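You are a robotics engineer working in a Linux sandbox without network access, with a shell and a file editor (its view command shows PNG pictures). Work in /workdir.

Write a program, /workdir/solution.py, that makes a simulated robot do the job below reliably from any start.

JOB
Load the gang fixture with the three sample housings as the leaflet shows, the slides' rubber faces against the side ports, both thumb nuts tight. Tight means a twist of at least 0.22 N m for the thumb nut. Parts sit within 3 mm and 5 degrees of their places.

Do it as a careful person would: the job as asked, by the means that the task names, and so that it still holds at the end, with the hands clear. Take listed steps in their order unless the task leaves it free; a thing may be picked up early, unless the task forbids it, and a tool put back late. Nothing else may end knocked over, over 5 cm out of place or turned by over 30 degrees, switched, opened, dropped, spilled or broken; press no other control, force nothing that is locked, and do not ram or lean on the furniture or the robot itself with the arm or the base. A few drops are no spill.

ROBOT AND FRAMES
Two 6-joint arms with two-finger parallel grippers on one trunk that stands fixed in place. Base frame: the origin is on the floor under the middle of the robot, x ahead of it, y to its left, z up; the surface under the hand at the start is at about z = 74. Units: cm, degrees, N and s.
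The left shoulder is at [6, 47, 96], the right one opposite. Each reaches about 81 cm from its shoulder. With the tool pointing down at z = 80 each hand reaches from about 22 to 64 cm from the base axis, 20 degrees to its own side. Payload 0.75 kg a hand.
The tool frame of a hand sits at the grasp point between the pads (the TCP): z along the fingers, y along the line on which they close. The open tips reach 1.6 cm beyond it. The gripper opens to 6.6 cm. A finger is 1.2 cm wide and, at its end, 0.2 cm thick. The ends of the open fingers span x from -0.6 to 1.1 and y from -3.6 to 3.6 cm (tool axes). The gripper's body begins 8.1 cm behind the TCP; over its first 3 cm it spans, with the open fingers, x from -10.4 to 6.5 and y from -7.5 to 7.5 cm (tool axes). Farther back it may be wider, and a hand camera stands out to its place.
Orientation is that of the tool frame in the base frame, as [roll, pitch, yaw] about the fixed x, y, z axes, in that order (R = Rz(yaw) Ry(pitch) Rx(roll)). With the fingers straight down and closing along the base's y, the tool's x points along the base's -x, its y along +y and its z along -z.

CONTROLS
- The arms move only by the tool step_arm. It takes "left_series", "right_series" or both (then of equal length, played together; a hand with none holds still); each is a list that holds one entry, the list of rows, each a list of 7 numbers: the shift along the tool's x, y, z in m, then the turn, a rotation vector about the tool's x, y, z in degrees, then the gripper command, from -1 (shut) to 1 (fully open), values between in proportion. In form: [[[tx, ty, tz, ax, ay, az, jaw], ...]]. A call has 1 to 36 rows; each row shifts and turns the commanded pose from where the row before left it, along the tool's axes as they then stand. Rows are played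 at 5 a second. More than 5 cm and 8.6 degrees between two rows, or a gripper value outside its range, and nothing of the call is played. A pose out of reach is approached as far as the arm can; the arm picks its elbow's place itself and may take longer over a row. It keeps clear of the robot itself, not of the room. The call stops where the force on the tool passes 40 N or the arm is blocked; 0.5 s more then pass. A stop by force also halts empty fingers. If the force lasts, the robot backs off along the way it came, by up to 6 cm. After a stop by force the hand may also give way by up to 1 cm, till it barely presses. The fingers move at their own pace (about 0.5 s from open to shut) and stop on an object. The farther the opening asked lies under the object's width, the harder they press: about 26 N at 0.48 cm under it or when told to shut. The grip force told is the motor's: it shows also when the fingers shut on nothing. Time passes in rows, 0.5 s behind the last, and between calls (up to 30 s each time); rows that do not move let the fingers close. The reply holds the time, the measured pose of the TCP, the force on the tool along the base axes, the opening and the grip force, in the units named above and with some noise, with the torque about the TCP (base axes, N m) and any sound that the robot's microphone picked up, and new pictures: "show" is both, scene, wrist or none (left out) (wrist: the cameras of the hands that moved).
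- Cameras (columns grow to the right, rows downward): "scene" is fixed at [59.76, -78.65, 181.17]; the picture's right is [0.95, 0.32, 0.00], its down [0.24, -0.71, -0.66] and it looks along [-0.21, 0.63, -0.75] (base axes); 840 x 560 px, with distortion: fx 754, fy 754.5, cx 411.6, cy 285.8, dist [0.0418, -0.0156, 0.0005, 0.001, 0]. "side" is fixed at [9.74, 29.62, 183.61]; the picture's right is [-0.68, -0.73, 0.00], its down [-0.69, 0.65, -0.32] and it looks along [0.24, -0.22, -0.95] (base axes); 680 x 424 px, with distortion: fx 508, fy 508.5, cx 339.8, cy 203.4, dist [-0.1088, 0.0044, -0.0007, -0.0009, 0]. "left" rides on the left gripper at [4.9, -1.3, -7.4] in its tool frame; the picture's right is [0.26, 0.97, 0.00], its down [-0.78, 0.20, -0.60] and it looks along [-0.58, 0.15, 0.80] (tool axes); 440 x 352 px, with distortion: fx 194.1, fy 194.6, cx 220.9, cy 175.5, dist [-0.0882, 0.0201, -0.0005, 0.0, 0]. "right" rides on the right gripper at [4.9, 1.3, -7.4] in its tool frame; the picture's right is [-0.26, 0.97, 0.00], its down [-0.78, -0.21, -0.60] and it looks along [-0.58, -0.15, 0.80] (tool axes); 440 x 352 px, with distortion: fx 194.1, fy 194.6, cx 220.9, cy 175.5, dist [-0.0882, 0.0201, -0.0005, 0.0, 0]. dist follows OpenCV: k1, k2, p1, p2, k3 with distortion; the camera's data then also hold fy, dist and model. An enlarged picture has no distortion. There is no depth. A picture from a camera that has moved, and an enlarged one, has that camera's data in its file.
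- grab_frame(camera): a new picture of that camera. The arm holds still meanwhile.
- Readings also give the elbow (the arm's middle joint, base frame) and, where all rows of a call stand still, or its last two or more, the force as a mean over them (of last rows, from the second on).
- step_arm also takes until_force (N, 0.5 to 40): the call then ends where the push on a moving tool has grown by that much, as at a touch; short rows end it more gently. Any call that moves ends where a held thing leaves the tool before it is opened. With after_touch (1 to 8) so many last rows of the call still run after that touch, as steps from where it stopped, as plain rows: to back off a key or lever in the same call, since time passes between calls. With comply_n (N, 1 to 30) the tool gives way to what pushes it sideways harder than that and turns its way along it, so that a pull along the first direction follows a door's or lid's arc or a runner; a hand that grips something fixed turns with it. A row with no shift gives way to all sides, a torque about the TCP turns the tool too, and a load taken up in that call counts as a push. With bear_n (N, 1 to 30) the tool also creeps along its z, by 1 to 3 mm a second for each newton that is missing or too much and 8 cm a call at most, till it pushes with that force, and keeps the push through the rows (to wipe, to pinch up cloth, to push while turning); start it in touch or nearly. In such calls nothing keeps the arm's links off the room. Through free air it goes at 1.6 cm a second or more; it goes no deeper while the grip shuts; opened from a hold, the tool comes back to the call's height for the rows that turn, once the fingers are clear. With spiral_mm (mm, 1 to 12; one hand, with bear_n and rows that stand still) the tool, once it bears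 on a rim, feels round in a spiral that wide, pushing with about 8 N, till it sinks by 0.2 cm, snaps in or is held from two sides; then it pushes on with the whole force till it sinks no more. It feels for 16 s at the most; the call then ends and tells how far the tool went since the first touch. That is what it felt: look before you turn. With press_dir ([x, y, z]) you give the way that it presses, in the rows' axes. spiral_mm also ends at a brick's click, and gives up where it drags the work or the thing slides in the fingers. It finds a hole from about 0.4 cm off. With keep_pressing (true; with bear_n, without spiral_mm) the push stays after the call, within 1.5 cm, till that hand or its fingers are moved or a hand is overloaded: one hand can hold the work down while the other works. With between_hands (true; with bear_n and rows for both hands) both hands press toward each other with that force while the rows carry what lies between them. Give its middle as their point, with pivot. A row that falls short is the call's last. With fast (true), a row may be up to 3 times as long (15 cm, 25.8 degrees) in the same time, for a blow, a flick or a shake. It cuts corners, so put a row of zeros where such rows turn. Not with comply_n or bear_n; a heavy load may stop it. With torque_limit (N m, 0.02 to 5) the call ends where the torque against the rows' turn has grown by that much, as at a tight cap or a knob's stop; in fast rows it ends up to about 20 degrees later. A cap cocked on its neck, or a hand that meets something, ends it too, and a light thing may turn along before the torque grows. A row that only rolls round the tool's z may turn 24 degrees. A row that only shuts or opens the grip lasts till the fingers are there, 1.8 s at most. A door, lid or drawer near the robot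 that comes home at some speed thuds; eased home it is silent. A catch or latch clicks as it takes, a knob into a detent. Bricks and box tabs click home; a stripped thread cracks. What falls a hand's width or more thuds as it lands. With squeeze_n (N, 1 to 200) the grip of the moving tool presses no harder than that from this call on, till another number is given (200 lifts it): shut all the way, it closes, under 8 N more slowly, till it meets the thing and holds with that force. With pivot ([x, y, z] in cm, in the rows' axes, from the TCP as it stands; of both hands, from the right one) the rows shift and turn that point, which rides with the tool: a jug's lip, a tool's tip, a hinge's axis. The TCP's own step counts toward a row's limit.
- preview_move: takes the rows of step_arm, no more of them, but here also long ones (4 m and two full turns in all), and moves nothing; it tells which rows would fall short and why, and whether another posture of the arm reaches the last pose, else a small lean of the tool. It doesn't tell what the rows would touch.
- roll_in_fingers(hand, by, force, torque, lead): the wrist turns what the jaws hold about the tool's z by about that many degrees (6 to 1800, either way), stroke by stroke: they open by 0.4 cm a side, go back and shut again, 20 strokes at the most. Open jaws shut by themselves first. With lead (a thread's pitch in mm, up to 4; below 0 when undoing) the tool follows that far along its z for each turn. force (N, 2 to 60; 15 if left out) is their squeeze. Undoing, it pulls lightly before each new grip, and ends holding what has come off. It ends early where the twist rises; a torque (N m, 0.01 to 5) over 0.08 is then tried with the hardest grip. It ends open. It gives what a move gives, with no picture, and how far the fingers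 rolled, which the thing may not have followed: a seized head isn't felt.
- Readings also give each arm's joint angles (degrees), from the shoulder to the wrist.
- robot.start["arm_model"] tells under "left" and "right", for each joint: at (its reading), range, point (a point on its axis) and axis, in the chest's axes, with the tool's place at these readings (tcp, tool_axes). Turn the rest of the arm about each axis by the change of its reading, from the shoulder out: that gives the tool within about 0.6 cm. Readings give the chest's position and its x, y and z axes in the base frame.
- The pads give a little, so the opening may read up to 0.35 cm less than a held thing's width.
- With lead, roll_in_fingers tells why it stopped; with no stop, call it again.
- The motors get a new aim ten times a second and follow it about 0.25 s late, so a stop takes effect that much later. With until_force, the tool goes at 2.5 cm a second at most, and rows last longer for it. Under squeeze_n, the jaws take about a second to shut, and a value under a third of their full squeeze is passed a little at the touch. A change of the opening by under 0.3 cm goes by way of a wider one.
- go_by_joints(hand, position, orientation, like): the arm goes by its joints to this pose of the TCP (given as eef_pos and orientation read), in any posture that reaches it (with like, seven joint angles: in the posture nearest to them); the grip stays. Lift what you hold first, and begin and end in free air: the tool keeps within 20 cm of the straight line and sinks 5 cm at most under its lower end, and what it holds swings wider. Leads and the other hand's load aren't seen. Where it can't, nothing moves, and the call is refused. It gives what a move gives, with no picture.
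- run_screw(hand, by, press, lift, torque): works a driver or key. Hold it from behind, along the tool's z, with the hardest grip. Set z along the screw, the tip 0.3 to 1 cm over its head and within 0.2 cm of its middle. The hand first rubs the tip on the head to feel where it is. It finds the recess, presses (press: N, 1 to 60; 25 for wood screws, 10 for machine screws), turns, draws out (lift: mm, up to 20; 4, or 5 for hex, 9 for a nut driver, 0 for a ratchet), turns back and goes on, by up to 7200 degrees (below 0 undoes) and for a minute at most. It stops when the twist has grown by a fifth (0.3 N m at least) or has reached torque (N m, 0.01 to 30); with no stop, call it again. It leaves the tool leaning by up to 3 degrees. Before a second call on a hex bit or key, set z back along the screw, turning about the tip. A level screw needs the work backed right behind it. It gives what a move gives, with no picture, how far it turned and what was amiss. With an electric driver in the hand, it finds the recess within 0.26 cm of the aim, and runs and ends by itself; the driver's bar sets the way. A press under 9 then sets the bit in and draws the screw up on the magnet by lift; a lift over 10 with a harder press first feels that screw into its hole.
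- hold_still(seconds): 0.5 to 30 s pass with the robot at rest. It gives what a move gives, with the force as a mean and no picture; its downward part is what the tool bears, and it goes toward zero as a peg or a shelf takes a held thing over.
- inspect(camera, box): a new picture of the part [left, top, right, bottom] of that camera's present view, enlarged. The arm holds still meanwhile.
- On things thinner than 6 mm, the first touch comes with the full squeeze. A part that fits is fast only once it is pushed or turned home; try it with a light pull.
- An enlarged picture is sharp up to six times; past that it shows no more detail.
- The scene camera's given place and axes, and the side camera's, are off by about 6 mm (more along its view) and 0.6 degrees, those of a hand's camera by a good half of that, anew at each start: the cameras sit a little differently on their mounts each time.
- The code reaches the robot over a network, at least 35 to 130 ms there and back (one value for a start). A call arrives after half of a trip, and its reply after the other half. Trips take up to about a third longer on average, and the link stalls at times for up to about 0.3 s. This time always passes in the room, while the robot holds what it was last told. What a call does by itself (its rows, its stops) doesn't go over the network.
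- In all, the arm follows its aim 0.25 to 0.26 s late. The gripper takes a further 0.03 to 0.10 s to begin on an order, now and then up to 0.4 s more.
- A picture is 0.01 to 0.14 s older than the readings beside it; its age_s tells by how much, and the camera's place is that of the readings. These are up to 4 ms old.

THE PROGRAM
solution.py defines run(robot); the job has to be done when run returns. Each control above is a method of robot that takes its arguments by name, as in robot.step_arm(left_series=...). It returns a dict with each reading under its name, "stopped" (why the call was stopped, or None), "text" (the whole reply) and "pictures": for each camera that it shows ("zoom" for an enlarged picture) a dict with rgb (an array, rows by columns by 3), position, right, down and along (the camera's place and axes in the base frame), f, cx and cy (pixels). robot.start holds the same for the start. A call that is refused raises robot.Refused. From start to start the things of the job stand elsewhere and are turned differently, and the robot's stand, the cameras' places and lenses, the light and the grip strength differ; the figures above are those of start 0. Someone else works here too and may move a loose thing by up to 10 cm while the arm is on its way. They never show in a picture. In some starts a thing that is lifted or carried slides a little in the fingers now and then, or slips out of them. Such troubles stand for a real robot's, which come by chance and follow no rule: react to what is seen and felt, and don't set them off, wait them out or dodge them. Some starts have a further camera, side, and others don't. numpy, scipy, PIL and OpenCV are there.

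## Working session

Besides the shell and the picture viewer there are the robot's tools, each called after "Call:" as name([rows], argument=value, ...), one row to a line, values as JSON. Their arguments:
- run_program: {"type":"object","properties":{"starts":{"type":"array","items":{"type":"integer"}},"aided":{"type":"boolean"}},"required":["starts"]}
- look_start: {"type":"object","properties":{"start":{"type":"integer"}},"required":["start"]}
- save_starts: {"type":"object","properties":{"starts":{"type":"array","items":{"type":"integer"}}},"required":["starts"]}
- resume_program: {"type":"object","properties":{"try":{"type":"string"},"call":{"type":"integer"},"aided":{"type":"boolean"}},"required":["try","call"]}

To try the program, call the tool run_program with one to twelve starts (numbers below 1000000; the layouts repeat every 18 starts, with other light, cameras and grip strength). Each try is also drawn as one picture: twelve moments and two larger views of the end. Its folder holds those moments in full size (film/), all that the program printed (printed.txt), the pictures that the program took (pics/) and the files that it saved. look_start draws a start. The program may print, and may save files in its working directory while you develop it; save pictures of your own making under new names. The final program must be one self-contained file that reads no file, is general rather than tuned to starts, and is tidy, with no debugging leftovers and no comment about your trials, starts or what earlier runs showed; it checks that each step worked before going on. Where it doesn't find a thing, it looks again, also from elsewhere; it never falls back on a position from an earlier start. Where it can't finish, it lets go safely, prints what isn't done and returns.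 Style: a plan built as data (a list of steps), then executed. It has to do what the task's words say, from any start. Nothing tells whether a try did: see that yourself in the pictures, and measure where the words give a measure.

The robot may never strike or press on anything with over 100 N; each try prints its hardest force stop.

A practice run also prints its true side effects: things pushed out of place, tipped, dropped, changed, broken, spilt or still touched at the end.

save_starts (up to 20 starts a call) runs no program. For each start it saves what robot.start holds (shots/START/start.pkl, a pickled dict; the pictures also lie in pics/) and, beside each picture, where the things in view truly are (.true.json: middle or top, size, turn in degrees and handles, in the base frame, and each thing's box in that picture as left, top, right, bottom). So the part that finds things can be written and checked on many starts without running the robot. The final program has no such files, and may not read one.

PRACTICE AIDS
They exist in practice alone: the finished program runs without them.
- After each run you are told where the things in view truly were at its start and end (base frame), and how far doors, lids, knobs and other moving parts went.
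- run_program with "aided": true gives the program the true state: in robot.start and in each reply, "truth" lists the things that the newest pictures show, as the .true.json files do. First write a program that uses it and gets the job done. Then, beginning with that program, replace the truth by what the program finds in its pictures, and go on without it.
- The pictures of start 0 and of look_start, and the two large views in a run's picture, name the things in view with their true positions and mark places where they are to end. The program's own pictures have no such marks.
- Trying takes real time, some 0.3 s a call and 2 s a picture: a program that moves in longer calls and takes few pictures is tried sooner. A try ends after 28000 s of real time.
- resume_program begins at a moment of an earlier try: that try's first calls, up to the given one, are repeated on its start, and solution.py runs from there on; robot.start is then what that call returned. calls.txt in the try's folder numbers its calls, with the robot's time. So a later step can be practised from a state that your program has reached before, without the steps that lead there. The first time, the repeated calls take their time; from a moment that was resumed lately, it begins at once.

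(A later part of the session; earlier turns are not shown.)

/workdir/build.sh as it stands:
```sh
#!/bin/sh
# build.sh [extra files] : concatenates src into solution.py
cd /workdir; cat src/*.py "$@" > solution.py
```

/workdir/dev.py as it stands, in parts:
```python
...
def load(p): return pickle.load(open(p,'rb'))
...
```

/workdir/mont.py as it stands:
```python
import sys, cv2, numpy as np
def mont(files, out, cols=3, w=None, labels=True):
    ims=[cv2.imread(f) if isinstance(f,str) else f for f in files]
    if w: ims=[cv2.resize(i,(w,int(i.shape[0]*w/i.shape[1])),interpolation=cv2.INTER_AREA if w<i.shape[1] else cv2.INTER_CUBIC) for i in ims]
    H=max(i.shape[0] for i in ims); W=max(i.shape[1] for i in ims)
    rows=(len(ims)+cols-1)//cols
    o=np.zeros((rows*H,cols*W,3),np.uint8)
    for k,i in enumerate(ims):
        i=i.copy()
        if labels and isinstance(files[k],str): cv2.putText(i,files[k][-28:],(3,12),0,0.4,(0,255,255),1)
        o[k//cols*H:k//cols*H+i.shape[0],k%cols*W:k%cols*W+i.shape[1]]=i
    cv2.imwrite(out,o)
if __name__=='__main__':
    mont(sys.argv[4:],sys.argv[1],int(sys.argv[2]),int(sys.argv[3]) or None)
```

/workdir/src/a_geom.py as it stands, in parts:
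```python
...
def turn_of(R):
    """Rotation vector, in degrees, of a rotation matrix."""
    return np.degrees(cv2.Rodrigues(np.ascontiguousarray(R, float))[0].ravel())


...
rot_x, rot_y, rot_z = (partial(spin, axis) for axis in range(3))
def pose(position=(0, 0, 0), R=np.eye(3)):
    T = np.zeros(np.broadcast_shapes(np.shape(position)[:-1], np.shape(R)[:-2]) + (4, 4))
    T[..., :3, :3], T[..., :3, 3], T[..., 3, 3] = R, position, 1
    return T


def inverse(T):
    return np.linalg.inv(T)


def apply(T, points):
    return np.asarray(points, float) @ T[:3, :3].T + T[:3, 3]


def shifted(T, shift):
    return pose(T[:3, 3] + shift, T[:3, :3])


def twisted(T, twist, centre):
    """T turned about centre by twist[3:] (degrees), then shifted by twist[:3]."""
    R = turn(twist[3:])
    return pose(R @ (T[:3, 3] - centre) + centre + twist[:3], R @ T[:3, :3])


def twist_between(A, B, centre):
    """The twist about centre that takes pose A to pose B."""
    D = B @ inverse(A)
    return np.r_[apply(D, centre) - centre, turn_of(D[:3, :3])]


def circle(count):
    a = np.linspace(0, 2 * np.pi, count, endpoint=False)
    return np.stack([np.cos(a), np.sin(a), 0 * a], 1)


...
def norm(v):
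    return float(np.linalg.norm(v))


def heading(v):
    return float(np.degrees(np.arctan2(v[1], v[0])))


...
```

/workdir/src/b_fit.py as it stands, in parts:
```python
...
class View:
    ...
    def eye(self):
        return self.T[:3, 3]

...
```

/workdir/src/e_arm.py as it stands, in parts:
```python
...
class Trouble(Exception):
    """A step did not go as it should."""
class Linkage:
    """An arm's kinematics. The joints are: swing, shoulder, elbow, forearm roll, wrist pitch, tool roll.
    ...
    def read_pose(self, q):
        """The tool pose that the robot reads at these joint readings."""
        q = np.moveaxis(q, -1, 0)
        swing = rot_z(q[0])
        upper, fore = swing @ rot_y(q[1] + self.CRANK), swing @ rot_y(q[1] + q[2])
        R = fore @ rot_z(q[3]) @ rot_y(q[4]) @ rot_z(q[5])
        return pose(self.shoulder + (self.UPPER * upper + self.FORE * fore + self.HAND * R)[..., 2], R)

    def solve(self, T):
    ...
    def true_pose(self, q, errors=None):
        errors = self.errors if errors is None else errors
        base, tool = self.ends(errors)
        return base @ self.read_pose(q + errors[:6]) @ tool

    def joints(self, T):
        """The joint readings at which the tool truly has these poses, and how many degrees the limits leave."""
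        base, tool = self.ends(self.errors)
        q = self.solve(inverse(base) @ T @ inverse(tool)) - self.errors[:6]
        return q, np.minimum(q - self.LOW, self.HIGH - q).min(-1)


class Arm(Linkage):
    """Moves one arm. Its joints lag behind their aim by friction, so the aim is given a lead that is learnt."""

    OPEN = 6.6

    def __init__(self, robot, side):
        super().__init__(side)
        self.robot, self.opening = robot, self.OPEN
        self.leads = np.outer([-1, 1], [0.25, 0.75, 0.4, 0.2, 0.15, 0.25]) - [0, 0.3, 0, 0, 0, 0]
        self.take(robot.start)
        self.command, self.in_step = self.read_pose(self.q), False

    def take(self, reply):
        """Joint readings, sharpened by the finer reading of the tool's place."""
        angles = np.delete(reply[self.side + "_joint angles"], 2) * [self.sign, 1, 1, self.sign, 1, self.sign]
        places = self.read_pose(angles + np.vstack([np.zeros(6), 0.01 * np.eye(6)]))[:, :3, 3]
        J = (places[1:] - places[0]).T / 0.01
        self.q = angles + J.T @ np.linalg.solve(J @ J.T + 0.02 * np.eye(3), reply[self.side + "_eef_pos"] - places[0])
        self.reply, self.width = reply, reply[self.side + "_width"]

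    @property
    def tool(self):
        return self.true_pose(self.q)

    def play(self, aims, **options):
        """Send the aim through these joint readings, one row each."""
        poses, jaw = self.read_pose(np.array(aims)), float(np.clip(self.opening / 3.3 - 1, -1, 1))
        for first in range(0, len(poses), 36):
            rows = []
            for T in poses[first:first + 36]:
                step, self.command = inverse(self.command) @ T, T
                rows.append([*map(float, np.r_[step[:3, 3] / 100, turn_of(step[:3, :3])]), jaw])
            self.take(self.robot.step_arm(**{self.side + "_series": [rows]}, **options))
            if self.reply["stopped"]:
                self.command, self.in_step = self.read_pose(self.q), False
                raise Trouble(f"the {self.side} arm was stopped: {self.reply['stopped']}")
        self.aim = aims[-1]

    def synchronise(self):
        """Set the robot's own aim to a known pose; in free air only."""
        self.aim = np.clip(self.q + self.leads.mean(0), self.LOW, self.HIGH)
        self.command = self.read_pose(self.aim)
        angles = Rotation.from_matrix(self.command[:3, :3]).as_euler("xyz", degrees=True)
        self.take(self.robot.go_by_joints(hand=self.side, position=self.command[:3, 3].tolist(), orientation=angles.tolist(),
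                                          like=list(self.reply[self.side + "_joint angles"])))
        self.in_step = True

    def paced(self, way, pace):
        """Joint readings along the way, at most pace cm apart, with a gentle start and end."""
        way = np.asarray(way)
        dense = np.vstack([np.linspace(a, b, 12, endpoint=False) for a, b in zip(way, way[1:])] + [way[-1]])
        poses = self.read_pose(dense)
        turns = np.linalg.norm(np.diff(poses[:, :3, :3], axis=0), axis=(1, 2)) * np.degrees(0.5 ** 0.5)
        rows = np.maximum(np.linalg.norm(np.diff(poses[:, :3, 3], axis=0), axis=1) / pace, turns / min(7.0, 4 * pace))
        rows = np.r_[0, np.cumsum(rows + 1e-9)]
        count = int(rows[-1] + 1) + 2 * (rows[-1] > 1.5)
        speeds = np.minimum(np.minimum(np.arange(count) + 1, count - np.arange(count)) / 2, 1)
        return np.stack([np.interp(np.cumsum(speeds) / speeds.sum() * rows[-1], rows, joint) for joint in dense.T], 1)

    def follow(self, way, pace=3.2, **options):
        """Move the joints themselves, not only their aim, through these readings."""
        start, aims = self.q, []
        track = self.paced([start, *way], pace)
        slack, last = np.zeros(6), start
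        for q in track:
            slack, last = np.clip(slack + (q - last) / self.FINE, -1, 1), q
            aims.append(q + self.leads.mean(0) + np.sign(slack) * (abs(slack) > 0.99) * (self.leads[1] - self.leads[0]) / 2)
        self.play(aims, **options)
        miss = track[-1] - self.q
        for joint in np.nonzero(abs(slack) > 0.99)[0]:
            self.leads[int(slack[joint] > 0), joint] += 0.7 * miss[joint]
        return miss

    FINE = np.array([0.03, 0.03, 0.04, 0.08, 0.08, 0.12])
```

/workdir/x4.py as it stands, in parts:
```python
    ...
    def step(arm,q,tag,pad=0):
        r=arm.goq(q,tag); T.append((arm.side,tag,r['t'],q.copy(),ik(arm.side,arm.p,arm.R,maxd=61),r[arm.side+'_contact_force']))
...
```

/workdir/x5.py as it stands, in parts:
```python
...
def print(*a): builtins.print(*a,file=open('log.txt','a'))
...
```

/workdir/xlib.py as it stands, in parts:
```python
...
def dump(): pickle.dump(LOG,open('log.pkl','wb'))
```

```bash
cd /workdir && cat > t14.py <<'E'
from dev import *
L=load('runs/010_start2/servo.pkl'); n=len(L)//2; a=Linkage('right')
ims=[]
for part in (L[:n],L[n:]):
    S=[l for l in part if l[0]=='stair']; A=np.array([l[1] for l in S]); Q=np.array([l[2] for l in S]); c=A.mean(0)
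    for j in range(6):
        im=np.full((400,300,3),255,np.uint8); sc=70
        for k in range(-4,5): cv2.line(im,(150+k*35,0),(150+k*35,400),(225,)*3); cv2.line(im,(0,200+k*35),(300,200+k*35),(225,)*3)
        p=np.c_[150+(A[:,j]-c[j])*sc,200-(Q[:,j]-Q[:,j].mean())*sc].astype(np.int32); cv2.polylines(im,[p],False,(255,0,0)); [cv2.circle(im,tuple(map(int,u)),2,(0,0,255),-1) for u in p]; ims.append(im)
    for name in ('ramp','ease','quick','degauss'):
        S=[l for l in part if l[0]==name]; D=np.array([l[2]-l[1] for l in S]); E=np.array([a.read_pose(l[2])[:3,3]-a.read_pose(l[1])[:3,3] for l in S])*10
        H=[l for l in part if l[0]==name+'hold']
        print(name,'mean',D.mean(0),'sd',D[1:].std(0),'xyz sd mm',E[1:].std(0),'creep',H[0][2]-S[-1][2],H[1][2]-H[0][2])
mont(ims,'tmp/a.png',6)
E
python t14.py
```

```text
ramp mean [-0.4   0.37  0.01 -0.04 -0.01 -0.49] sd [0.09 0.13 0.2  0.07 0.13 0.17] xyz sd mm [0.51 0.67 0.57] creep [ 0.07  0.    0.18 -0.01 -0.01  0.  ] [ 0.01 -0.    0.02  0.01  0.02  0.  ]
ease mean [-0.32  0.37  0.12  0.06 -0.01 -0.41] sd [0.06 0.14 0.13 0.04 0.04 0.06] xyz sd mm [0.54 0.49 0.94] creep [0.04 0.09 0.04 0.02 0.13 0.1 ] [ 0.01  0.1  -0.04  0.    0.07  0.  ]
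quick mean [-0.27  0.34  0.01 -0.03 -0.18 -0.34] sd [0.15 0.16 0.42 0.18 0.28 0.24] xyz sd mm [1.04 1.22 1.12] creep [ 0.04 -0.    0.25 -0.03 -0.04  0.  ] [0.01 0.01 0.01 0.   0.01 0.  ]
degauss mean [0.13 0.97 0.55 0.03 0.02 0.14] sd [0.04 0.12 0.13 0.07 0.07 0.09] xyz sd mm [0.75 0.31 0.76] creep [-0.01 -0.02  0.01 -0.    0.02  0.  ] [-0.01  0.01 -0.01 -0.   -0.01  0.  ]
ramp mean [-0.47  2.45 -3.46 -0.23  1.75 -0.52] sd [0.3  1.7  4.52 0.15 1.89 0.4 ] xyz sd mm [ 4.37  1.79 11.71] creep [-0.03  0.02  0.09 -0.01 -0.05  0.  ] [ 0.03  0.01  0.01 -0.09 -0.    0.  ]
ease mean [-0.8   3.99 -7.88 -0.52  3.19 -0.98] sd [0.05 0.2  0.61 0.1  0.34 0.09] xyz sd mm [0.37 0.47 5.01] creep [ 0.01  0.06 -0.11  0.    0.03  0.  ] [ 0.   -0.01 -0.   -0.    0.    0.  ]
quick mean [-0.92  3.3  -7.19 -0.43  2.83 -1.1 ] sd [0.04 0.63 1.06 0.1  0.52 0.09] xyz sd mm [0.78 0.39 1.92] creep [ 0.03  0.09 -0.21 -0.02  0.08  0.  ] [ 0.01  0.04 -0.08  0.    0.01  0.1 ]
degauss mean [-0.9  -1.18  1.71 -0.54 -1.82 -1.02] sd [0.12 1.18 2.65 0.08 1.21 0.19] xyz sd mm [1.4  0.91 2.87] creep [-0.01 -0.01 -0.01 -0.    0.    0.  ] [ 0.03 -0.   -0.01 -0.09 -0.01  0.  ]
```

View /workdir/tmp/a.png

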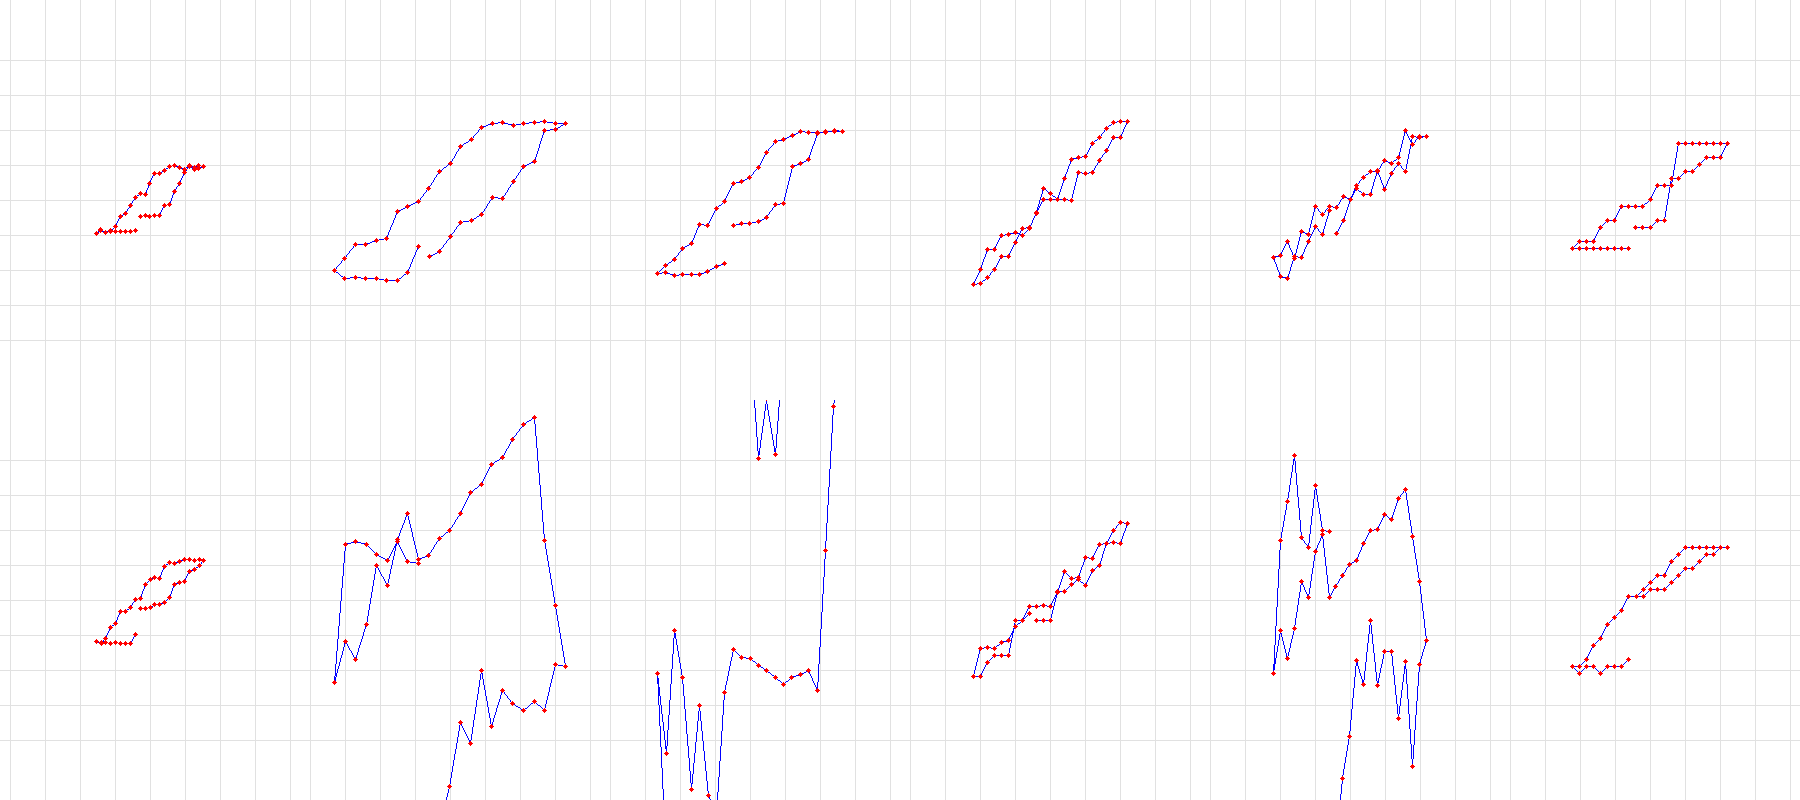

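```bash
cd /workdir && python - <<'E'
s=open('src/e_arm.py').read()
a=s.index('class Arm(')
s=s[:a]+'''class Arm(Linkage):
    """Moves one arm. Friction gives most joints a dead band, which the aim has to cross before they follow."""

    OPEN = 6.6
    COARSE = np.array([0.16, 0.3, 0.45, 0, 0, 0.35])

    def __init__(self, robot, side):
        super().__init__(side)
        self.robot, self.opening = robot, self.OPEN
        self.sag, self.slack = np.array([0, -0.6, -0.3, 0, 0, 0]), np.zeros(6)
        self.take(robot.start)
        self.command, self.in_step = self.read_pose(self.q), False

    def take(self, reply):
        """Joint readings, sharpened by the finer reading of the tool's place."""
        angles = np.delete(reply[self.side + "_joint angles"], 2) * [self.sign, 1, 1, self.sign, 1, self.sign]
        places = self.read_pose(angles + np.vstack([np.zeros(6), 0.01 * np.eye(6)]))[:, :3, 3]
        J = (places[1:] - places[0]).T / 0.01
        self.q = angles + J.T @ np.linalg.solve(J @ J.T + 0.02 * np.eye(3), reply[self.side + "_eef_pos"] - places[0])
        self.reply, self.width = reply, reply[self.side + "_width"]

    @property
    def tool(self):
        return self.true_pose(self.q)

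    def bands(self, q):
        reach = norm((self.read_pose(q)[:3, 3] - self.shoulder)[:2])
        return np.array([0.26, 0.0135 * reach, 0.36, 0.03, 0.03, 0.2])

    def play(self, aims, **options):
        """Send the aim through these joint readings, one row each."""
        poses, jaw = self.read_pose(np.array(aims)), float(np.clip(self.opening / 3.3 - 1, -1, 1))
        for first in range(0, len(poses), 36):
            rows = []
            for T in poses[first:first + 36]:
                step, self.command = inverse(self.command) @ T, T
                rows.append([*map(float, np.r_[step[:3, 3] / 100, turn_of(step[:3, :3])]), jaw])
            self.take(self.robot.step_arm(**{self.side + "_series": [rows]}, **options))
            if self.reply["stopped"]:
                self.command, self.in_step = self.read_pose(self.q), False
                raise Trouble(f"the {self.side} arm was stopped: {self.reply['stopped']}")
        self.aim = aims[-1]

    def synchronise(self):
        """Set the robot's own aim to a known pose; in free air only."""
        self.aim, self.slack = np.clip(self.q + self.sag, self.LOW, self.HIGH), np.zeros(6)
        self.command = self.read_pose(self.aim)
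        angles = Rotation.from_matrix(self.command[:3, :3]).as_euler("xyz", degrees=True)
        self.take(self.robot.go_by_joints(hand=self.side, position=self.command[:3, 3].tolist(), orientation=angles.tolist(),
                                          like=list(self.reply[self.side + "_joint angles"])))
        self.in_step = True

    def paced(self, way, pace):
        """Joint readings along the way, at most pace cm apart, with a gentle start and end."""
        way = np.asarray(way)
        dense = np.vstack([np.linspace(a, b, 12, endpoint=False) for a, b in zip(way, way[1:])] + [way[-1]])
        poses = self.read_pose(dense)
        turns = np.linalg.norm(np.diff(poses[:, :3, :3], axis=0), axis=(1, 2)) * np.degrees(0.5 ** 0.5)
        rows = np.maximum(np.linalg.norm(np.diff(poses[:, :3, 3], axis=0), axis=1) / pace, turns / min(6.5, 4 * pace))
        rows = np.r_[0, np.cumsum(rows + 1e-9)]
        count = int(rows[-1] + 1) + 2 * (rows[-1] > 0.8)
        speeds = np.minimum(np.minimum(np.arange(count) + 1, count - np.arange(count)) / 2, 1)
        return np.stack([np.interp(np.cumsum(speeds) / speeds.sum() * rows[-1], rows, joint) for joint in dense.T], 1)

    def follow(self, way, pace=3.0, free=True, **options):
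        """Move the joints themselves, not only their aim, through these readings."""
        way = np.array([self.q, *way])
        moving = np.ptp(way, axis=0) > 0
        aims, last = [], self.q
        for q in self.paced(way, pace):
            self.slack, last = np.clip(self.slack + (q - last) / 0.15, -1, 1), q
            aims.append(np.where(moving, q + self.sag + self.slack * self.bands(q), self.aim))
        self.play(aims, **options)
        if free:
            self.sag = self.sag + 0.65 * moving * (way[-1] - self.q)

    def glide(self, T, tip, pace=1.0, **options):
        """Take a point of the tool straight to where it lies in pose T.

        Sticky joints that have little to do are left as they are, and the wrist makes up for them.
        """
        start = self.tool
        twist = twist_between(start, T, apply(start, tip))
        shares = np.linspace(0, 1, 2 + int(norm(twist[:3])))[1:]
        poses = np.array([twisted(start, share * twist, apply(start, tip)) for share in shares])
        way, spare = self.joints(poses)
        if spare[-1] < -3:
            raise Trouble(f"the {self.side} arm does not reach that far")
        still = abs(way - self.q).max(0) < self.COARSE
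        way[:, still] = self.q[still]
        for q, goal in zip(way, poses):
            places = (self.true_pose(q + np.vstack([np.zeros(6), 0.1 * np.eye(6)[3:5]])) @ np.r_[tip, 1])[:, :2]
            J = (places[1:] - places[0]).T / 0.1
            q[3:5] += J.T @ np.linalg.solve(J @ J.T + 0.002 * np.eye(2), apply(goal, tip)[:2] - places[0])
        self.follow(way, pace, **options)

    def miss(self, T, tip):
        return apply(T, tip) - apply(self.tool, tip)

    def reach(self, T, tip=np.zeros(3), tolerance=0.06, pace=1.0):
        """Glide till the tip is within the tolerance sideways, and near in height."""
        for _ in range(6):
            self.glide(T, tip, pace)
            miss = self.miss(T, tip)
            if norm(miss[:2]) < tolerance and abs(miss[2]) < 0.2 + tolerance:
                break
'''
open('src/e_arm.py','w').write(s)
E
cat > x7.py <<'E'
import pickle
def tool(az,tilt,roll=0): return rot_z(az)@rot_y(180-tilt)@rot_z(roll)
def run(robot):
    L=[]; rng=np.random.default_rng(int(robot.start['left_eef_pos'][0]*100))
    l,a=Arm(robot,'left'),Arm(robot,'right')
    l.synchronise(); a.synchronise()
    l.follow([l.joints(pose([26,36,108],tool(0,0)))[0]])
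    tip=np.array([0,0,1.])
    for trial in range(14):
        while True:
            p=np.array([rng.uniform(30,58),rng.uniform(-35,10),92]); az=heading(p-a.shoulder)
            T=pose(p,tool(az+rng.uniform(-45,45),rng.uniform(0,40),rng.uniform(-30,30)))
            q,sp=a.joints(shifted(T,[0,0,4]))
            if sp>2 and (q[2]<50 or trial%3==0): break
        a.follow([q]); 
        def rec(tag,T): L.append((trial,tag,a.miss(T,tip)*10,turn_of(T[:3,:3]@a.tool[:3,:3].T),a.q,a.sag,a.reply['t']))
        rec('transit',shifted(T,[0,0,4]))
        G=shifted(T,[0,0,1.3]); a.glide(G,tip); rec('upper',G)
        G=shifted(T,[0,0,.4])
        for k in range(6):
            a.glide(G,tip,.5); rec('gate%d'%k,G); m=a.miss(G,tip)
            if norm(m[:2])<.06 and abs(m[2])<.26: break
        G=shifted(T,[0,0,-.3]); a.glide(G,tip,.4); rec('engage',G)
        G=shifted(T,[0,0,-1.8]); a.glide(G,tip,.6); rec('seat',G)
        G=shifted(T,[0,0,-1.]); a.glide(G,tip,.6); rec('up',G)
    pickle.dump(L,open('servo.pkl','wb'))
E
./build.sh x7.py
cat > t15.py <<'E'
from dev import *
import sys
L=sum([load(f) for f in glob.glob(f'runs/{sys.argv[1]}_*/servo.pkl')],[])
for tag in dict.fromkeys(l[1] for l in L):
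    S=[l for l in L if l[1]==tag]; h=np.array([norm(l[2][:2]) for l in S]); z=np.array([l[2][2] for l in S]); r=np.array([norm(l[3]) for l in S])
    print(tag,len(S),'horiz',np.percentile(h,[50,80,100]),'z',np.percentile(z,[0,20,50,80,100]),'rot',np.percentile(r,[50,100]))
print([(round(l[4][2]),round(norm(l[2][:2]),1)) for l in L if l[1]=='engage'])
print(np.array([l[5] for l in L if l[1]=='seat'])[::4])
E
```

```text
(no output)
```

Call:
run_program(starts=[20,29], aided=true)

```text
start 20: the program ran to its end; ended at 177 s after 126 calls; force stops 0; side effects: none; picture: runs/011_start20/film.png
truly, at the start (base frame, cm): sample housing middle [56.6, 33.8, 79.2], turned 176.0 degrees; blanking slide middle [39.1, -15.2, 79.9], turned -89.0 degrees; sealing sleeve middle [63.8, -14.6, 74.9], turned 129.0 degrees; test nipple middle [67.4, -25.4, 75.8], turned -117.0 degrees; sample housing middle [55.8, 41.4, 79.2], turned 177.0 degrees; blanking slide middle [43.9, -15.2, 79.9], turned -89.0 degrees; sealing sleeve middle [27.1, -14.6, 74.9], turned 22.0 degrees; test nipple middle [64.6, -3.2, 75.8], turned 43.0 degrees; sample housing middle [42.3, 54.7, 79.2], turned 174.0 degrees; blanking slide middle [48.7, -15.1, 79.9], turned -89.0 degrees; sealing sleeve middle [32.6, -22.6, 74.9], turned 138.0 degrees; test nipple middle [38.2, -30.8, 75.8], turned -173.0 degrees; clamp bar middle [33.0, 0.9, 74.6], turned -91.0 degrees; thumb nut middle [34.3, 31.1, 74.9], turned -37.0 degrees; thumb nut middle [33.6, 39.3, 74.9], turned 30.0 degrees; slide holder middle [44.0, -15.2, 75.5], turned -89.0 degrees
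truly, at the end (base frame, cm): sample housing middle [56.6, 33.8, 79.2], turned 176.0 degrees; blanking slide middle [39.1, -15.2, 79.9], turned -89.0 degrees; sealing sleeve middle [63.8, -14.6, 74.9], turned 129.0 degrees; test nipple middle [67.4, -25.4, 75.8], turned -117.0 degrees; sample housing middle [55.8, 41.4, 79.2], turned 177.0 degrees; blanking slide middle [43.9, -15.2, 79.9], turned -89.0 degrees; sealing sleeve middle [27.1, -14.6, 74.9], turned 22.0 degrees; test nipple middle [64.6, -3.2, 75.8], turned 43.0 degrees; sample housing middle [42.3, 54.7, 79.2], turned 174.0 degrees; blanking slide middle [48.7, -15.1, 79.9], turned -89.0 degrees; sealing sleeve middle [32.6, -22.6, 74.9], turned 138.0 degrees; test nipple middle [38.2, -30.8, 75.8], turned -173.0 degrees; clamp bar middle [33.0, 0.9, 74.6], turned -91.0 degrees; thumb nut middle [34.3, 31.1, 74.9], turned -37.0 degrees; thumb nut middle [33.6, 39.3, 74.9], turned 30.0 degrees; slide holder middle [44.0, -15.2, 75.5], turned -89.0 degrees

start 29: the program ran to its end; ended at 185 s after 131 calls; force stops 0; side effects: none; picture: runs/011_start29/film.png
truly, at the start (base frame, cm): sample housing middle [56.1, 24.1, 79.2], turned -157.0 degrees; blanking slide middle [54.3, -23.9, 79.9], turned -97.0 degrees; sealing sleeve middle [47.6, -42.1, 74.9], turned -86.0 degrees; test nipple middle [57.8, -43.1, 75.8], turned 166.0 degrees; sample housing middle [59.0, 34.3, 79.2], turned 177.0 degrees; blanking slide middle [59.0, -24.5, 79.9], turned -97.0 degrees; sealing sleeve middle [43.8, -27.3, 74.9], turned -106.0 degrees; test nipple middle [36.8, -22.4, 75.8], turned -64.0 degrees; sample housing middle [61.4, 46.4, 79.2], turned 180.0 degrees; blanking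 slide middle [63.8, -25.0, 79.9], turned -97.0 degrees; sealing sleeve middle [71.5, -18.1, 74.9], turned 127.0 degrees; test nipple middle [72.3, -23.0, 75.8], turned 105.0 degrees; clamp bar middle [39.1, 6.3, 74.6], turned -94.0 degrees; thumb nut middle [47.9, 36.4, 74.9], turned 175.0 degrees; thumb nut middle [39.7, 33.7, 74.9], turned -128.0 degrees; slide holder middle [59.1, -24.5, 75.5], turned -97.0 degrees
truly, at the end (base frame, cm): sample housing middle [56.1, 24.1, 79.2], turned -157.0 degrees; blanking slide middle [54.3, -23.9, 79.9], turned -97.0 degrees; sealing sleeve middle [47.6, -42.1, 74.9], turned -86.0 degrees; test nipple middle [57.8, -43.1, 75.8], turned 166.0 degrees; sample housing middle [59.0, 34.3, 79.2], turned 177.0 degrees; blanking slide middle [59.0, -24.5, 79.9], turned -97.0 degrees; sealing sleeve middle [43.8, -27.3, 74.9], turned -106.0 degrees; test nipple middle [36.8, -22.4, 75.8], turned -64.0 degrees; sample housing middle [61.4, 46.4, 79.2], turned 180.0 degrees; blanking slide middle [63.8, -25.0, 79.9], turned -97.0 degrees; sealing sleeve middle [71.5, -18.1, 74.9], turned 127.0 degrees; test nipple middle [72.3, -23.0, 75.8], turned 105.0 degrees; clamp bar middle [39.1, 6.3, 74.6], turned -94.0 degrees; thumb nut middle [47.9, 36.4, 74.9], turned 175.0 degrees; thumb nut middle [39.7, 33.7, 74.9], turned -128.0 degrees; slide holder middle [59.1, -24.5, 75.5], turned -97.0 degrees
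```

```bash
cd /workdir && python t15.py 011
```

```text
transit 28 horiz [1.52 2.97 4.1 ] z [-6.45 -2.87  0.32  7.74 11.19] rot [0.65 1.58]
upper 28 horiz [1.16 1.48 2.52] z [-10.16  -2.35  -0.94   1.09   3.02] rot [0.48 0.88]
gate0 28 horiz [0.75 1.01 1.82] z [-3.89 -1.68 -0.56  0.87  2.64] rot [0.44 1.09]
gate1 21 horiz [0.8  1.36 1.81] z [-4.59 -1.18 -0.11  1.91  3.51] rot [0.41 0.72]
gate2 18 horiz [0.78 1.32 1.87] z [-4.01 -2.07  0.62  2.8   4.55] rot [0.45 1.39]
gate3 16 horiz [0.71 1.12 2.35] z [-4.   -2.5  -0.04  2.82  5.06] rot [0.38 1.04]
gate4 14 horiz [0.7  0.96 1.66] z [-3.81 -1.53  0.47  3.46  5.23] rot [0.43 1.35]
gate5 14 horiz [0.78 1.09 2.21] z [-3.61 -0.51  0.87  2.22  4.71] rot [0.47 1.  ]
engage 28 horiz [0.75 1.1  1.67] z [-6.89 -1.28 -0.2   1.38  6.32] rot [0.41 0.82]
seat 28 horiz [0.86 1.19 1.7 ] z [-6.02 -1.5  -0.54  1.56  4.22] rot [0.45 0.96]
up 28 horiz [1.   1.44 2.95] z [-2.9   0.31  2.13  4.28 10.58] rot [0.54 1.35]
[(102, 0.7), (37, 0.4), (41, 0.5), (128, 0.5), (40, 0.6), (40, 0.6), (140, 0.8), (49, 0.7), (42, 0.5), (54, 0.9), (44, 0.7), (48, 1.7), (96, 1.0), (41, 0.3), (66, 0.7), (55, 1.4), (47, 1.3), (124, 0.9), (38, 1.4), (48, 0.6), (86, 1.2), (41, 0.7), (38, 0.7), (51, 1.0), (54, 1.0), (43, 0.8), (126, 0.6), (45, 1.4)]
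[[ 0.04 -1.08 -0.4  -0.24 -0.25  0.19]
 [-0.09 -1.89  0.07 -0.07 -0.38  0.14]
 [-0.17 -1.99  0.03 -0.22 -0.54 -0.12]
 [-0.15 -1.28  0.   -1.04 -0.51  0.66]
 [ 0.06 -1.39 -0.41  0.09 -0.12 -0.19]
 [ 0.15 -1.19  0.02  0.07 -0.59  0.15]
 [ 0.08 -1.45 -0.37 -0.38 -0.4   0.28]]
```

```bash
cd /workdir && python - <<'E'
from dev import *
L=load('runs/011_start20/servo.pkl'); p=None
for l in L[:62]:
    print(l[0],l[1].ljust(7),l[2].round(1),'dq',None if p is None else l[4]-p,'sag',l[5]); p=l[4]
E
```

```text
0 transit [1.6 1.2 4.3] dq None sag [ 0.04 -0.88 -0.22 -0.14 -0.49 -0.02]
0 upper   [-0.2  1.1  2.7] dq [-0.07  1.97  2.53 -1.4  -4.87  1.9 ] sag [ 0.04 -1.14 -0.04 -0.09 -0.79 -0.16]
0 gate0   [ 0.7 -0.3  2.3] dq [ 0.01  0.32  1.63 -0.2  -2.79  0.4 ] sag [ 0.04 -1.14 -0.41 -0.06 -0.27 -0.16]
0 gate1   [1.2 0.3 1.2] dq [ 0.01  0.04 -0.52  0.2   1.1  -0.1 ] sag [ 0.04 -1.14 -0.43 -0.2  -0.45 -0.16]
0 gate2   [-0.2  0.7  0.4] dq [-0.02  0.04 -0.11 -0.4  -0.12  0.1 ] sag [ 0.04 -1.14 -0.43 -0.1  -0.61 -0.16]
0 gate3   [-0.6 -0.7  0.1] dq [-0.02  0.   -0.    0.5  -0.34 -0.2 ] sag [ 0.04 -1.14 -0.43 -0.24 -0.43 -0.16]
0 gate4   [-0.7 -0.8  0.1] dq [ 0.    0.01 -0.02  0.   -0.01  0.  ] sag [ 0.04 -1.14 -0.43 -0.33 -0.24 -0.16]
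0 gate5   [-0.1 -0.3  0.3] dq [ 0.02 -0.01 -0.02 -0.1   0.29  0.  ] sag [ 0.04 -1.14 -0.43 -0.37 -0.23 -0.16]
0 engage  [-0.4  0.5 -0.8] dq [-0.02  0.38  0.85 -0.91 -1.53  0.5 ] sag [ 0.04 -1.04 -0.53 -0.17 -0.06  0.  ]
0 seat    [-0.2 -0.1 -0.1] dq [ 0.01  1.59  0.79 -0.5  -1.9   1.2 ] sag [ 0.04 -1.08 -0.4  -0.24 -0.25  0.19]
0 up      [-0.1  1.7  1.8] dq [-0.   -0.82  0.14 -0.7   0.33  0.2 ] sag [ 0.04 -1.07 -0.4   0.29 -0.25 -0.2 ]
1 transit [ 3.1 -1.9  9.9] dq [ 17.28  39.76 -76.71  29.09  31.91 -44.9 ] sag [-0.18 -1.25 -1.05  0.4   0.05 -0.3 ]
1 upper   [-1.4  0.5  0. ] dq [-0.46 -1.19  5.9   1.01 -5.22 -1.9 ] sag [-0.1  -1.62 -0.31  0.43 -0.4  -0.35]
1 gate0   [-0.2 -0.5 -1.6] dq [-0.   -0.58  2.71  0.9  -2.3  -0.8 ] sag [-0.1  -1.65 -0.13  0.38 -0.46 -0.22]
1 engage  [ 0.4  0.2 -0.1] dq [-0.04 -0.13  1.83  0.39 -1.45 -0.3 ] sag [-0.1  -1.65 -0.32  0.23 -0.39 -0.22]
1 seat    [-0.5  0.3 -0.7] dq [-0.11  0.46  1.9   0.7  -2.29 -1.2 ] sag [-0.1  -1.69 -0.23  0.07 -0.46  0.06]
1 up      [-1.6  2.5  4.6] dq [ 0.04  0.02 -0.8  -1.19  1.    1.1 ] sag [ 0.05 -1.69 -0.38  0.09 -0.4  -0.09]
2 transit [-0.1 -1.  -2.6] dq [-3.52 -3.4  -7.61 -8.4  18.1  28.4 ] sag [-0.01 -1.71 -0.06  0.14 -0.52  0.02]
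2 upper   [-0.1  0.3  0.1] dq [ 0.   -1.19  7.88  0.   -6.44 -0.5 ] sag [-0.01 -1.62 -0.24  0.19 -0.39 -0.07]
2 gate0   [ 0.   0.6 -1.4] dq [-0.04 -0.29  2.04  0.19 -1.87 -0.3 ] sag [-0.01 -1.62 -0.58  0.19 -0.17 -0.12]
2 engage  [ 0.4 -0.3 -0.2] dq [ 0.01  0.36  0.83  0.3  -1.   -0.3 ] sag [-0.01 -1.57 -0.65  0.12 -0.14 -0.12]
2 seat    [-0.4 -0.2 -1.6] dq [-0.06  0.28  2.11  0.21 -2.53 -0.4 ] sag [-0.01 -1.52 -0.58  0.   -0.16 -0.09]
2 up      [-0.9  0.7  3. ] dq [-0.01  0.37 -1.5  -0.4   1.56  0.  ] sag [-0.01 -1.52 -0.3   0.23 -0.32 -0.09]
3 transit [ 0.4 -0.3 -5.7] dq [ -9.21 -60.92  82.35  -9.7  -23.17 -13.5 ] sag [ 0.02 -0.93 -0.33 -0.   -0.32 -0.16]
3 upper   [ 0.2 -0.3 -0.1] dq [-0.08  3.31  3.32 -0.19 -6.19 -0.2 ] sag [ 0.02 -0.81 -0.55 -0.29  0.06  0.25]
3 gate0   [ 0.4  0.  -0.9] dq [ 0.02  1.08  0.44 -0.29 -0.93  0.4 ] sag [ 0.02 -0.74 -0.46 -0.33 -0.2   0.55]
3 engage  [-0.2  0.5  0.7] dq [-0.03  1.11  0.64 -0.41 -1.58  1.  ] sag [ 0.02 -0.87 -0.35 -0.26 -0.4   0.32]
3 seat    [ 0.3 -0.2 -0.6] dq [ 0.02  1.57  1.47  0.   -3.31 -0.1 ] sag [ 0.02 -0.81 -0.31 -0.37 -0.52  0.32]
3 up      [-0.3  1.4  0.2] dq [-0.03 -1.02 -0.4  -0.71  1.2   0.6 ] sag [ 0.02 -0.74 -0.47  0.08 -0.32  0.32]
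4 transit [ 2.7 -2.6  8.3] dq [ 26.77  54.93 -99.88  -2.61  63.06  74.8 ] sag [-0.16 -1.13 -0.73 -0.05 -0.04  0.26]
4 upper   [-1.2 -0.4  2.2] dq [-0.4  -1.6   7.11 -0.1  -5.9   0.9 ] sag [-0.09 -1.51 -0.26 -0.14 -0.2   0.14]
4 gate0   [-0.2 -0.   0.8] dq [-0.04 -0.49  2.37  0.22 -1.85  0.3 ] sag [-0.09 -1.69  0.   -0.18 -0.38  0.14]
4 engage  [-0.4 -0.4 -1.1] dq [ 0.   -0.01  1.    0.   -1.09  0.  ] sag [-0.09 -1.89  0.53 -0.17 -0.73  0.14]
4 seat    [-0.3  0.6  2.2] dq [-0.   -0.34  4.17 -0.2  -3.91  0.  ] sag [-0.09 -1.89  0.07 -0.07 -0.38  0.14]
4 up      [ 0.1 -0.2 -0.8] dq [-0.05 -0.07 -1.99  0.39  1.99 -0.2 ] sag [-0.09 -1.89  0.03 -0.19 -0.33  0.14]
5 transit [0.  0.6 1.4] dq [  1.34   3.75 -14.9   -5.49   5.37 -40.5 ] sag [-0.08 -2.05  0.21 -0.16 -0.54 -0.  ]
5 upper   [-0.1 -0.4 -2.6] dq [ 0.04 -1.9   8.15 -0.21 -6.53  1.2 ] sag [-0.08 -2.09  0.59 -0.1  -0.8  -0.01]
5 gate0   [0.4 0.1 0.7] dq [ 0.03 -0.56  3.44 -0.2  -2.84  0.7 ] sag [-0.08 -2.09  0.05 -0.06 -0.43 -0.2 ]
5 engage  [ 0.4  0.5 -1.1] dq [-0.01 -0.22  1.42 -0.1  -1.22  0.  ] sag [-0.08 -2.09 -0.49 -0.07 -0.05 -0.2 ]
5 seat    [ 0.1  0.2 -6. ] dq [ 0.04  0.1   1.78 -0.28 -1.91  0.5 ] sag [-0.08 -1.74 -0.48  0.02 -0.22 -0.12]
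5 up      [ 0.4 -0.6 -0.9] dq [ 0.    0.48 -1.54  0.3   1.26  0.  ] sag [-0.08 -1.76 -0.33 -0.11 -0.3  -0.12]
6 transit [-0.6  0.  -6.4] dq [-34.65 -68.12  95.21  52.57 -36.33 -99.  ] sag [-0.26 -1.04 -0.25  0.42 -0.13 -0.45]
6 upper   [-0.7  1.3 -1.4] dq [-0.26  4.07  3.2   6.51 -4.68 -7.6 ] sag [-0.28 -0.78 -0.3   0.81  0.09 -0.83]
6 gate0   [-0.7  0.3 -0.5] dq [-0.04  1.54  0.96  3.5  -1.44 -3.8 ] sag [-0.28 -0.69 -0.39  0.57  0.3  -0.73]
6 gate1   [-0.2 -0.6 -0.7] dq [ 0.04  0.01  0.02  0.41  0.12 -0.3 ] sag [-0.28 -0.69 -0.39  0.31  0.35 -0.73]
6 gate2   [ 0.9 -0.3  0.8] dq [-0.01  0.17  0.02 -0.31  0.21 -0.1 ] sag [-0.28 -0.69 -0.39  0.22  0.21 -0.37]
6 gate3   [ 0.7 -0.2  0.8] dq [ 0.01 -0.01  0.01 -0.   -0.09  0.4 ] sag [-0.28 -0.69 -0.39  0.22  0.11 -0.27]
6 gate4   [ 0.7 -0.1  1. ] dq [-0.01  0.02  0.01 -0.   -0.01  0.  ] sag [-0.28 -0.69 -0.39  0.22 -0.01 -0.27]
6 gate5   [ 0.8 -0.1  1.1] dq [ 0.    0.    0.01 -0.    0.    0.  ] sag [-0.28 -0.69 -0.39  0.27 -0.13 -0.27]
6 engage  [-0.6  0.5 -0.2] dq [-0.02  0.97  0.36  1.4  -1.04 -2.1 ] sag [-0.28 -0.68 -0.33  0.51 -0.09 -0.49]
6 seat    [-1.2  0.2 -0.5] dq [-0.01  2.49  1.17  5.4  -2.11 -6.2 ] sag [-0.28 -0.71 -0.18  0.78 -0.07 -0.72]
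6 up      [0.8 0.8 2.2] dq [-0.04 -1.34  0.24 -1.    0.45  2.6 ] sag [-0.28 -0.73 -0.18  0.61  0.02 -0.4 ]
7 transit [ 3.2 -0.9  8.9] dq [  28.35   54.72 -100.84  -53.5    64.27   50.9 ] sag [-0.32 -1.16 -0.5   0.19  0.07 -0.33]
7 upper   [ 0.3 -0.9  3. ] dq [-0.   -0.16  4.33 -0.6  -4.63  0.  ] sag [-0.32 -1.74  0.22  0.05 -0.45 -0.33]
7 gate0   [ 0.8 -0.6  0.9] dq [ 0.02 -0.56  2.36  0.01 -2.16  0.  ] sag [-0.32 -1.92  0.44 -0.1  -0.66 -0.33]
7 gate1   [ 0.7 -0.6  0.8] dq [-0.01 -0.03  0.05 -0.   -0.03  0.  ] sag [-0.32 -1.92  0.44 -0.27 -0.64 -0.33]
7 gate2   [-0.8  1.1  0.8] dq [-0.01 -0.04  0.07 -0.6  -0.01  0.  ] sag [-0.32 -1.92  0.44 -0.04 -0.65 -0.33]
7 gate3   [-0.5  0.3  0.9] dq [ 0.01 -0.    0.02  0.2  -0.13  0.  ] sag [-0.32 -1.92  0.44  0.08 -0.62 -0.33]
7 engage  [-0.7 -0.  -1.1] dq [ 0.01 -0.16  1.26  0.   -1.41  0.  ] sag [-0.32 -1.92  0.52  0.18 -0.63 -0.33]
7 seat    [1.2 0.2 1.8] dq [ 0.03  0.28  2.91  0.31 -2.93  0.  ] sag [-0.32 -1.84  0.14  0.08 -0.39 -0.33]
7 up      [ 0.9 -0.   2.3] dq [-0.01  0.13 -1.67 -0.    1.77  0.  ] sag [-0.32 -1.84  0.11 -0.06 -0.44 -0.33]
8 transit [-1.4  1.7  2.1] dq [  0.48   6.73 -16.85 -12.81 -16.97  47.4 ] sag [-0.16 -1.99  0.2  -0.21 -0.54 -0.11]
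```

```bash
cd /workdir && python - <<'E'
from dev import *
L=load('runs/011_start29/servo.pkl'); p=None
for l in L[:42]:
    print(l[0],l[1].ljust(7),l[2].round(1),'dq',None if p is None else l[4]-p,'sag',l[5]); p=l[4]
E
```

```text
0 transit [2.4 1.1 8.5] dq None sag [ 0.06 -0.98 -0.59 -0.24 -0.12 -0.02]
0 upper   [-0.8  0.9 -1. ] dq [-0.01  0.24  3.11 -0.5  -4.41  0.  ] sag [ 0.06 -0.98 -0.32 -0.06 -0.4  -0.02]
0 gate0   [-0.7  0.7 -1.7] dq [-0.03  0.04  1.58  0.09 -1.94  0.2 ] sag [ 0.06 -0.98 -0.31  0.07 -0.38  0.13]
0 gate1   [ 0.1 -0.6 -1.2] dq [ 0.02 -0.    0.1   0.41 -0.16  0.1 ] sag [ 0.06 -0.98 -0.31 -0.01 -0.26  0.13]
0 gate2   [ 0.2 -0.6 -1. ] dq [0.01 0.01 0.01 0.   0.01 0.  ] sag [ 0.06 -0.98 -0.31 -0.13 -0.21  0.13]
0 gate3   [ 1.1  0.6 -0.2] dq [-0.02  0.06  0.   -0.11  0.38  0.  ] sag [ 0.06 -0.98 -0.31 -0.19 -0.43  0.13]
0 gate4   [ 0.   0.8 -0.5] dq [ 0.02 -0.01 -0.   -0.29 -0.2   0.1 ] sag [ 0.06 -0.98 -0.31 -0.03 -0.52  0.13]
0 gate5   [-0.1  0.8 -0.4] dq [-0.01  0.02 -0.01 -0.   -0.01  0.1 ] sag [ 0.06 -0.98 -0.31  0.09 -0.61  0.13]
0 engage  [-0.6 -0.3  3.2] dq [-0.02  0.77  0.7   0.19 -1.39  0.1 ] sag [ 0.06 -1.22 -0.28  0.08 -0.46  0.13]
0 seat    [-0.4 -0.3  0.6] dq [-0.01  0.56  1.43 -0.   -2.    0.  ] sag [ 0.06 -1.35 -0.11  0.06 -0.56  0.13]
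0 up      [0.7 0.  3. ] dq [ 0.01 -0.3  -0.6   0.1   1.2   0.  ] sag [ 0.06 -1.55 -0.1   0.01 -0.62  0.13]
1 transit [-0.   0.9  2.7] dq [ 23.3    5.97 -16.42  16.8   -5.   -37.3 ] sag [ 0.01 -1.55 -0.35  0.27 -0.5  -0.21]
1 upper   [-0.6 -0.3 -1.2] dq [ 0.02  0.42  3.81  0.61 -4.6  -2.  ] sag [ 0.01 -1.49 -0.34  0.38 -0.4  -0.1 ]
1 gate0   [-0.8  0.1 -0.5] dq [ 0.   0.3  1.3  0.1 -1.5 -0.1] sag [ 0.01 -1.41 -0.41  0.52 -0.25 -0.1 ]
1 gate1   [ 1.3 -0.9 -0.1] dq [ 0.02  0.    0.14  0.7  -0.06 -0.2 ] sag [ 0.01 -1.41 -0.41  0.22 -0.14 -0.1 ]
1 gate2   [0.6 1.  3.7] dq [-0.    0.27 -0.01 -0.6   0.3   0.1 ] sag [ 0.01 -1.41 -0.41  0.27 -0.33 -0.1 ]
1 gate3   [0.7 1.2 5.1] dq [-0.    0.14 -0.03  0.    0.06  0.  ] sag [ 0.01 -1.41 -0.41  0.33 -0.59 -0.1 ]
1 gate4   [ 0.3 -0.   4.4] dq [ 0.01  0.02 -0.04  0.11 -0.34  0.  ] sag [ 0.01 -1.41 -0.41  0.33 -0.63 -0.1 ]
1 gate5   [ 0.1 -0.1  3.3] dq [-0.01 -0.11  0.02 -0.   -0.04  0.  ] sag [ 0.01 -1.54 -0.41  0.27 -0.58 -0.1 ]
1 engage  [ 0.2 -1.4 -4.7] dq [ 0.03 -0.05  0.01  0.2  -0.31 -0.3 ] sag [ 0.01 -1.54  0.    0.19 -0.88 -0.15]
1 seat    [-0.7 -0.   0.7] dq [-0.01  0.7   2.61  0.1  -3.29 -0.7 ] sag [ 0.01 -1.47 -0.22  0.26 -0.54 -0.23]
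1 up      [ 0.4  1.5 10.6] dq [ 0.    0.16 -0.17 -0.1   0.74  0.  ] sag [ 0.01 -1.47 -0.88  0.27  0.05 -0.23]
2 transit [ 0.5 -0.8 -0.6] dq [  2.01   2.15 -20.06 -12.09  37.94  -1.6 ] sag [ 0.06 -1.54 -0.68 -0.01 -0.04 -0.19]
2 upper   [ 0.1 -1.2 -2.5] dq [ 0.03 -0.75  6.21 -0.12 -5.72 -0.3 ] sag [ 0.06 -1.52 -0.44 -0.08 -0.1  -0.19]
2 gate0   [-0.1 -0.7 -3.9] dq [-0.01 -0.12  1.67 -0.1  -1.56  0.  ] sag [ 0.06 -1.52 -0.19 -0.13 -0.25 -0.19]
2 gate1   [ 0.6  1.7 -1.1] dq [ 0.01 -0.01  0.51 -0.2   0.16  0.  ] sag [ 0.06 -1.52 -0.19 -0.05 -0.24 -0.19]
2 gate2   [ 0.3  1.2 -2.8] dq [ 0.03 -0.02 -0.29 -0.09  0.12  0.  ] sag [ 0.06 -1.52 -0.19  0.06 -0.63 -0.19]
2 gate3   [ 0.5  0.6 -2.9] dq [ 0.04 -0.   -0.01  0.01 -0.11  0.  ] sag [ 0.06 -1.52 -0.19  0.12 -0.77 -0.19]
2 gate4   [ 0.5  0.4 -3.1] dq [ 0.02  0.01 -0.06 -0.03  0.03  0.  ] sag [ 0.06 -1.52 -0.19  0.12 -0.92 -0.19]
2 gate5   [-0.8 -2.1 -3.6] dq [ 0.02 -0.01 -0.03  0.01 -0.73  0.  ] sag [ 0.06 -1.52 -0.19  0.09 -0.56 -0.19]
2 engage  [-0.6 -1.1 -2.5] dq [ 0.01 -0.09  1.7  -0.1  -1.5   0.  ] sag [ 0.06 -1.52 -0.34  0.09 -0.18 -0.19]
2 seat    [-0.2 -0.1 -1.4] dq [-0.01  0.47  2.18 -0.   -2.2   0.  ] sag [ 0.06 -1.39 -0.41  0.09 -0.12 -0.19]
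2 up      [0.3 0.4 2.1] dq [ 0.01  0.61 -2.04  0.    2.25  0.  ] sag [ 0.06 -1.39  0.07  0.11 -0.63 -0.19]
3 transit [ 0.4 -0.3 -2.1] dq [-37.46 -53.69  71.66  10.32 -23.65 -46.1 ] sag [-0.09 -1.05 -0.03  0.28 -0.5  -0.4 ]
3 upper   [-0.3  0.1 -0.9] dq [-0.23  2.38  3.35  1.09 -5.62 -2.1 ] sag [-0.08 -0.81 -0.22  0.26 -0.18 -0.16]
3 gate0   [ 0.2  0.5 -1.1] dq [-0.01  0.92  0.81  0.19 -1.34 -0.1 ] sag [-0.08 -0.62 -0.31  0.34 -0.14 -0.16]
3 engage  [0.5 0.7 0.4] dq [-0.01  1.08  0.57  0.2  -1.11  0.  ] sag [-0.08 -0.66 -0.28  0.47 -0.29 -0.47]
3 seat    [-0.6  0.9 -0.2] dq [-0.04  1.63  1.31  0.52 -3.   -0.9 ] sag [-0.08 -0.71 -0.17  0.7  -0.43 -0.83]
3 up      [ 0.8 -0.   1.6] dq [ 0.04 -0.87 -0.31  0.18  1.12 -0.9 ] sag [-0.08 -0.77 -0.34  0.63 -0.24 -0.83]
4 transit [ 2.1 -1.7 11.2] dq [  26.11   58.83 -100.03   -0.79   24.     40.5 ] sag [-0.13 -1.91  0.66  0.32 -0.88 -0.31]
4 upper   [1.1 0.2 1.9] dq [ 0.01 -3.21  9.81  0.   -7.29 -1.2 ] sag [-0.13 -1.95  0.58  0.23 -0.98 -0.05]
4 gate0   [-0.8  0.9  2.6] dq [-0.01 -0.1   2.06 -0.3  -2.15  0.  ] sag [-0.13 -1.95  0.42  0.43 -0.86 -0.05]
```

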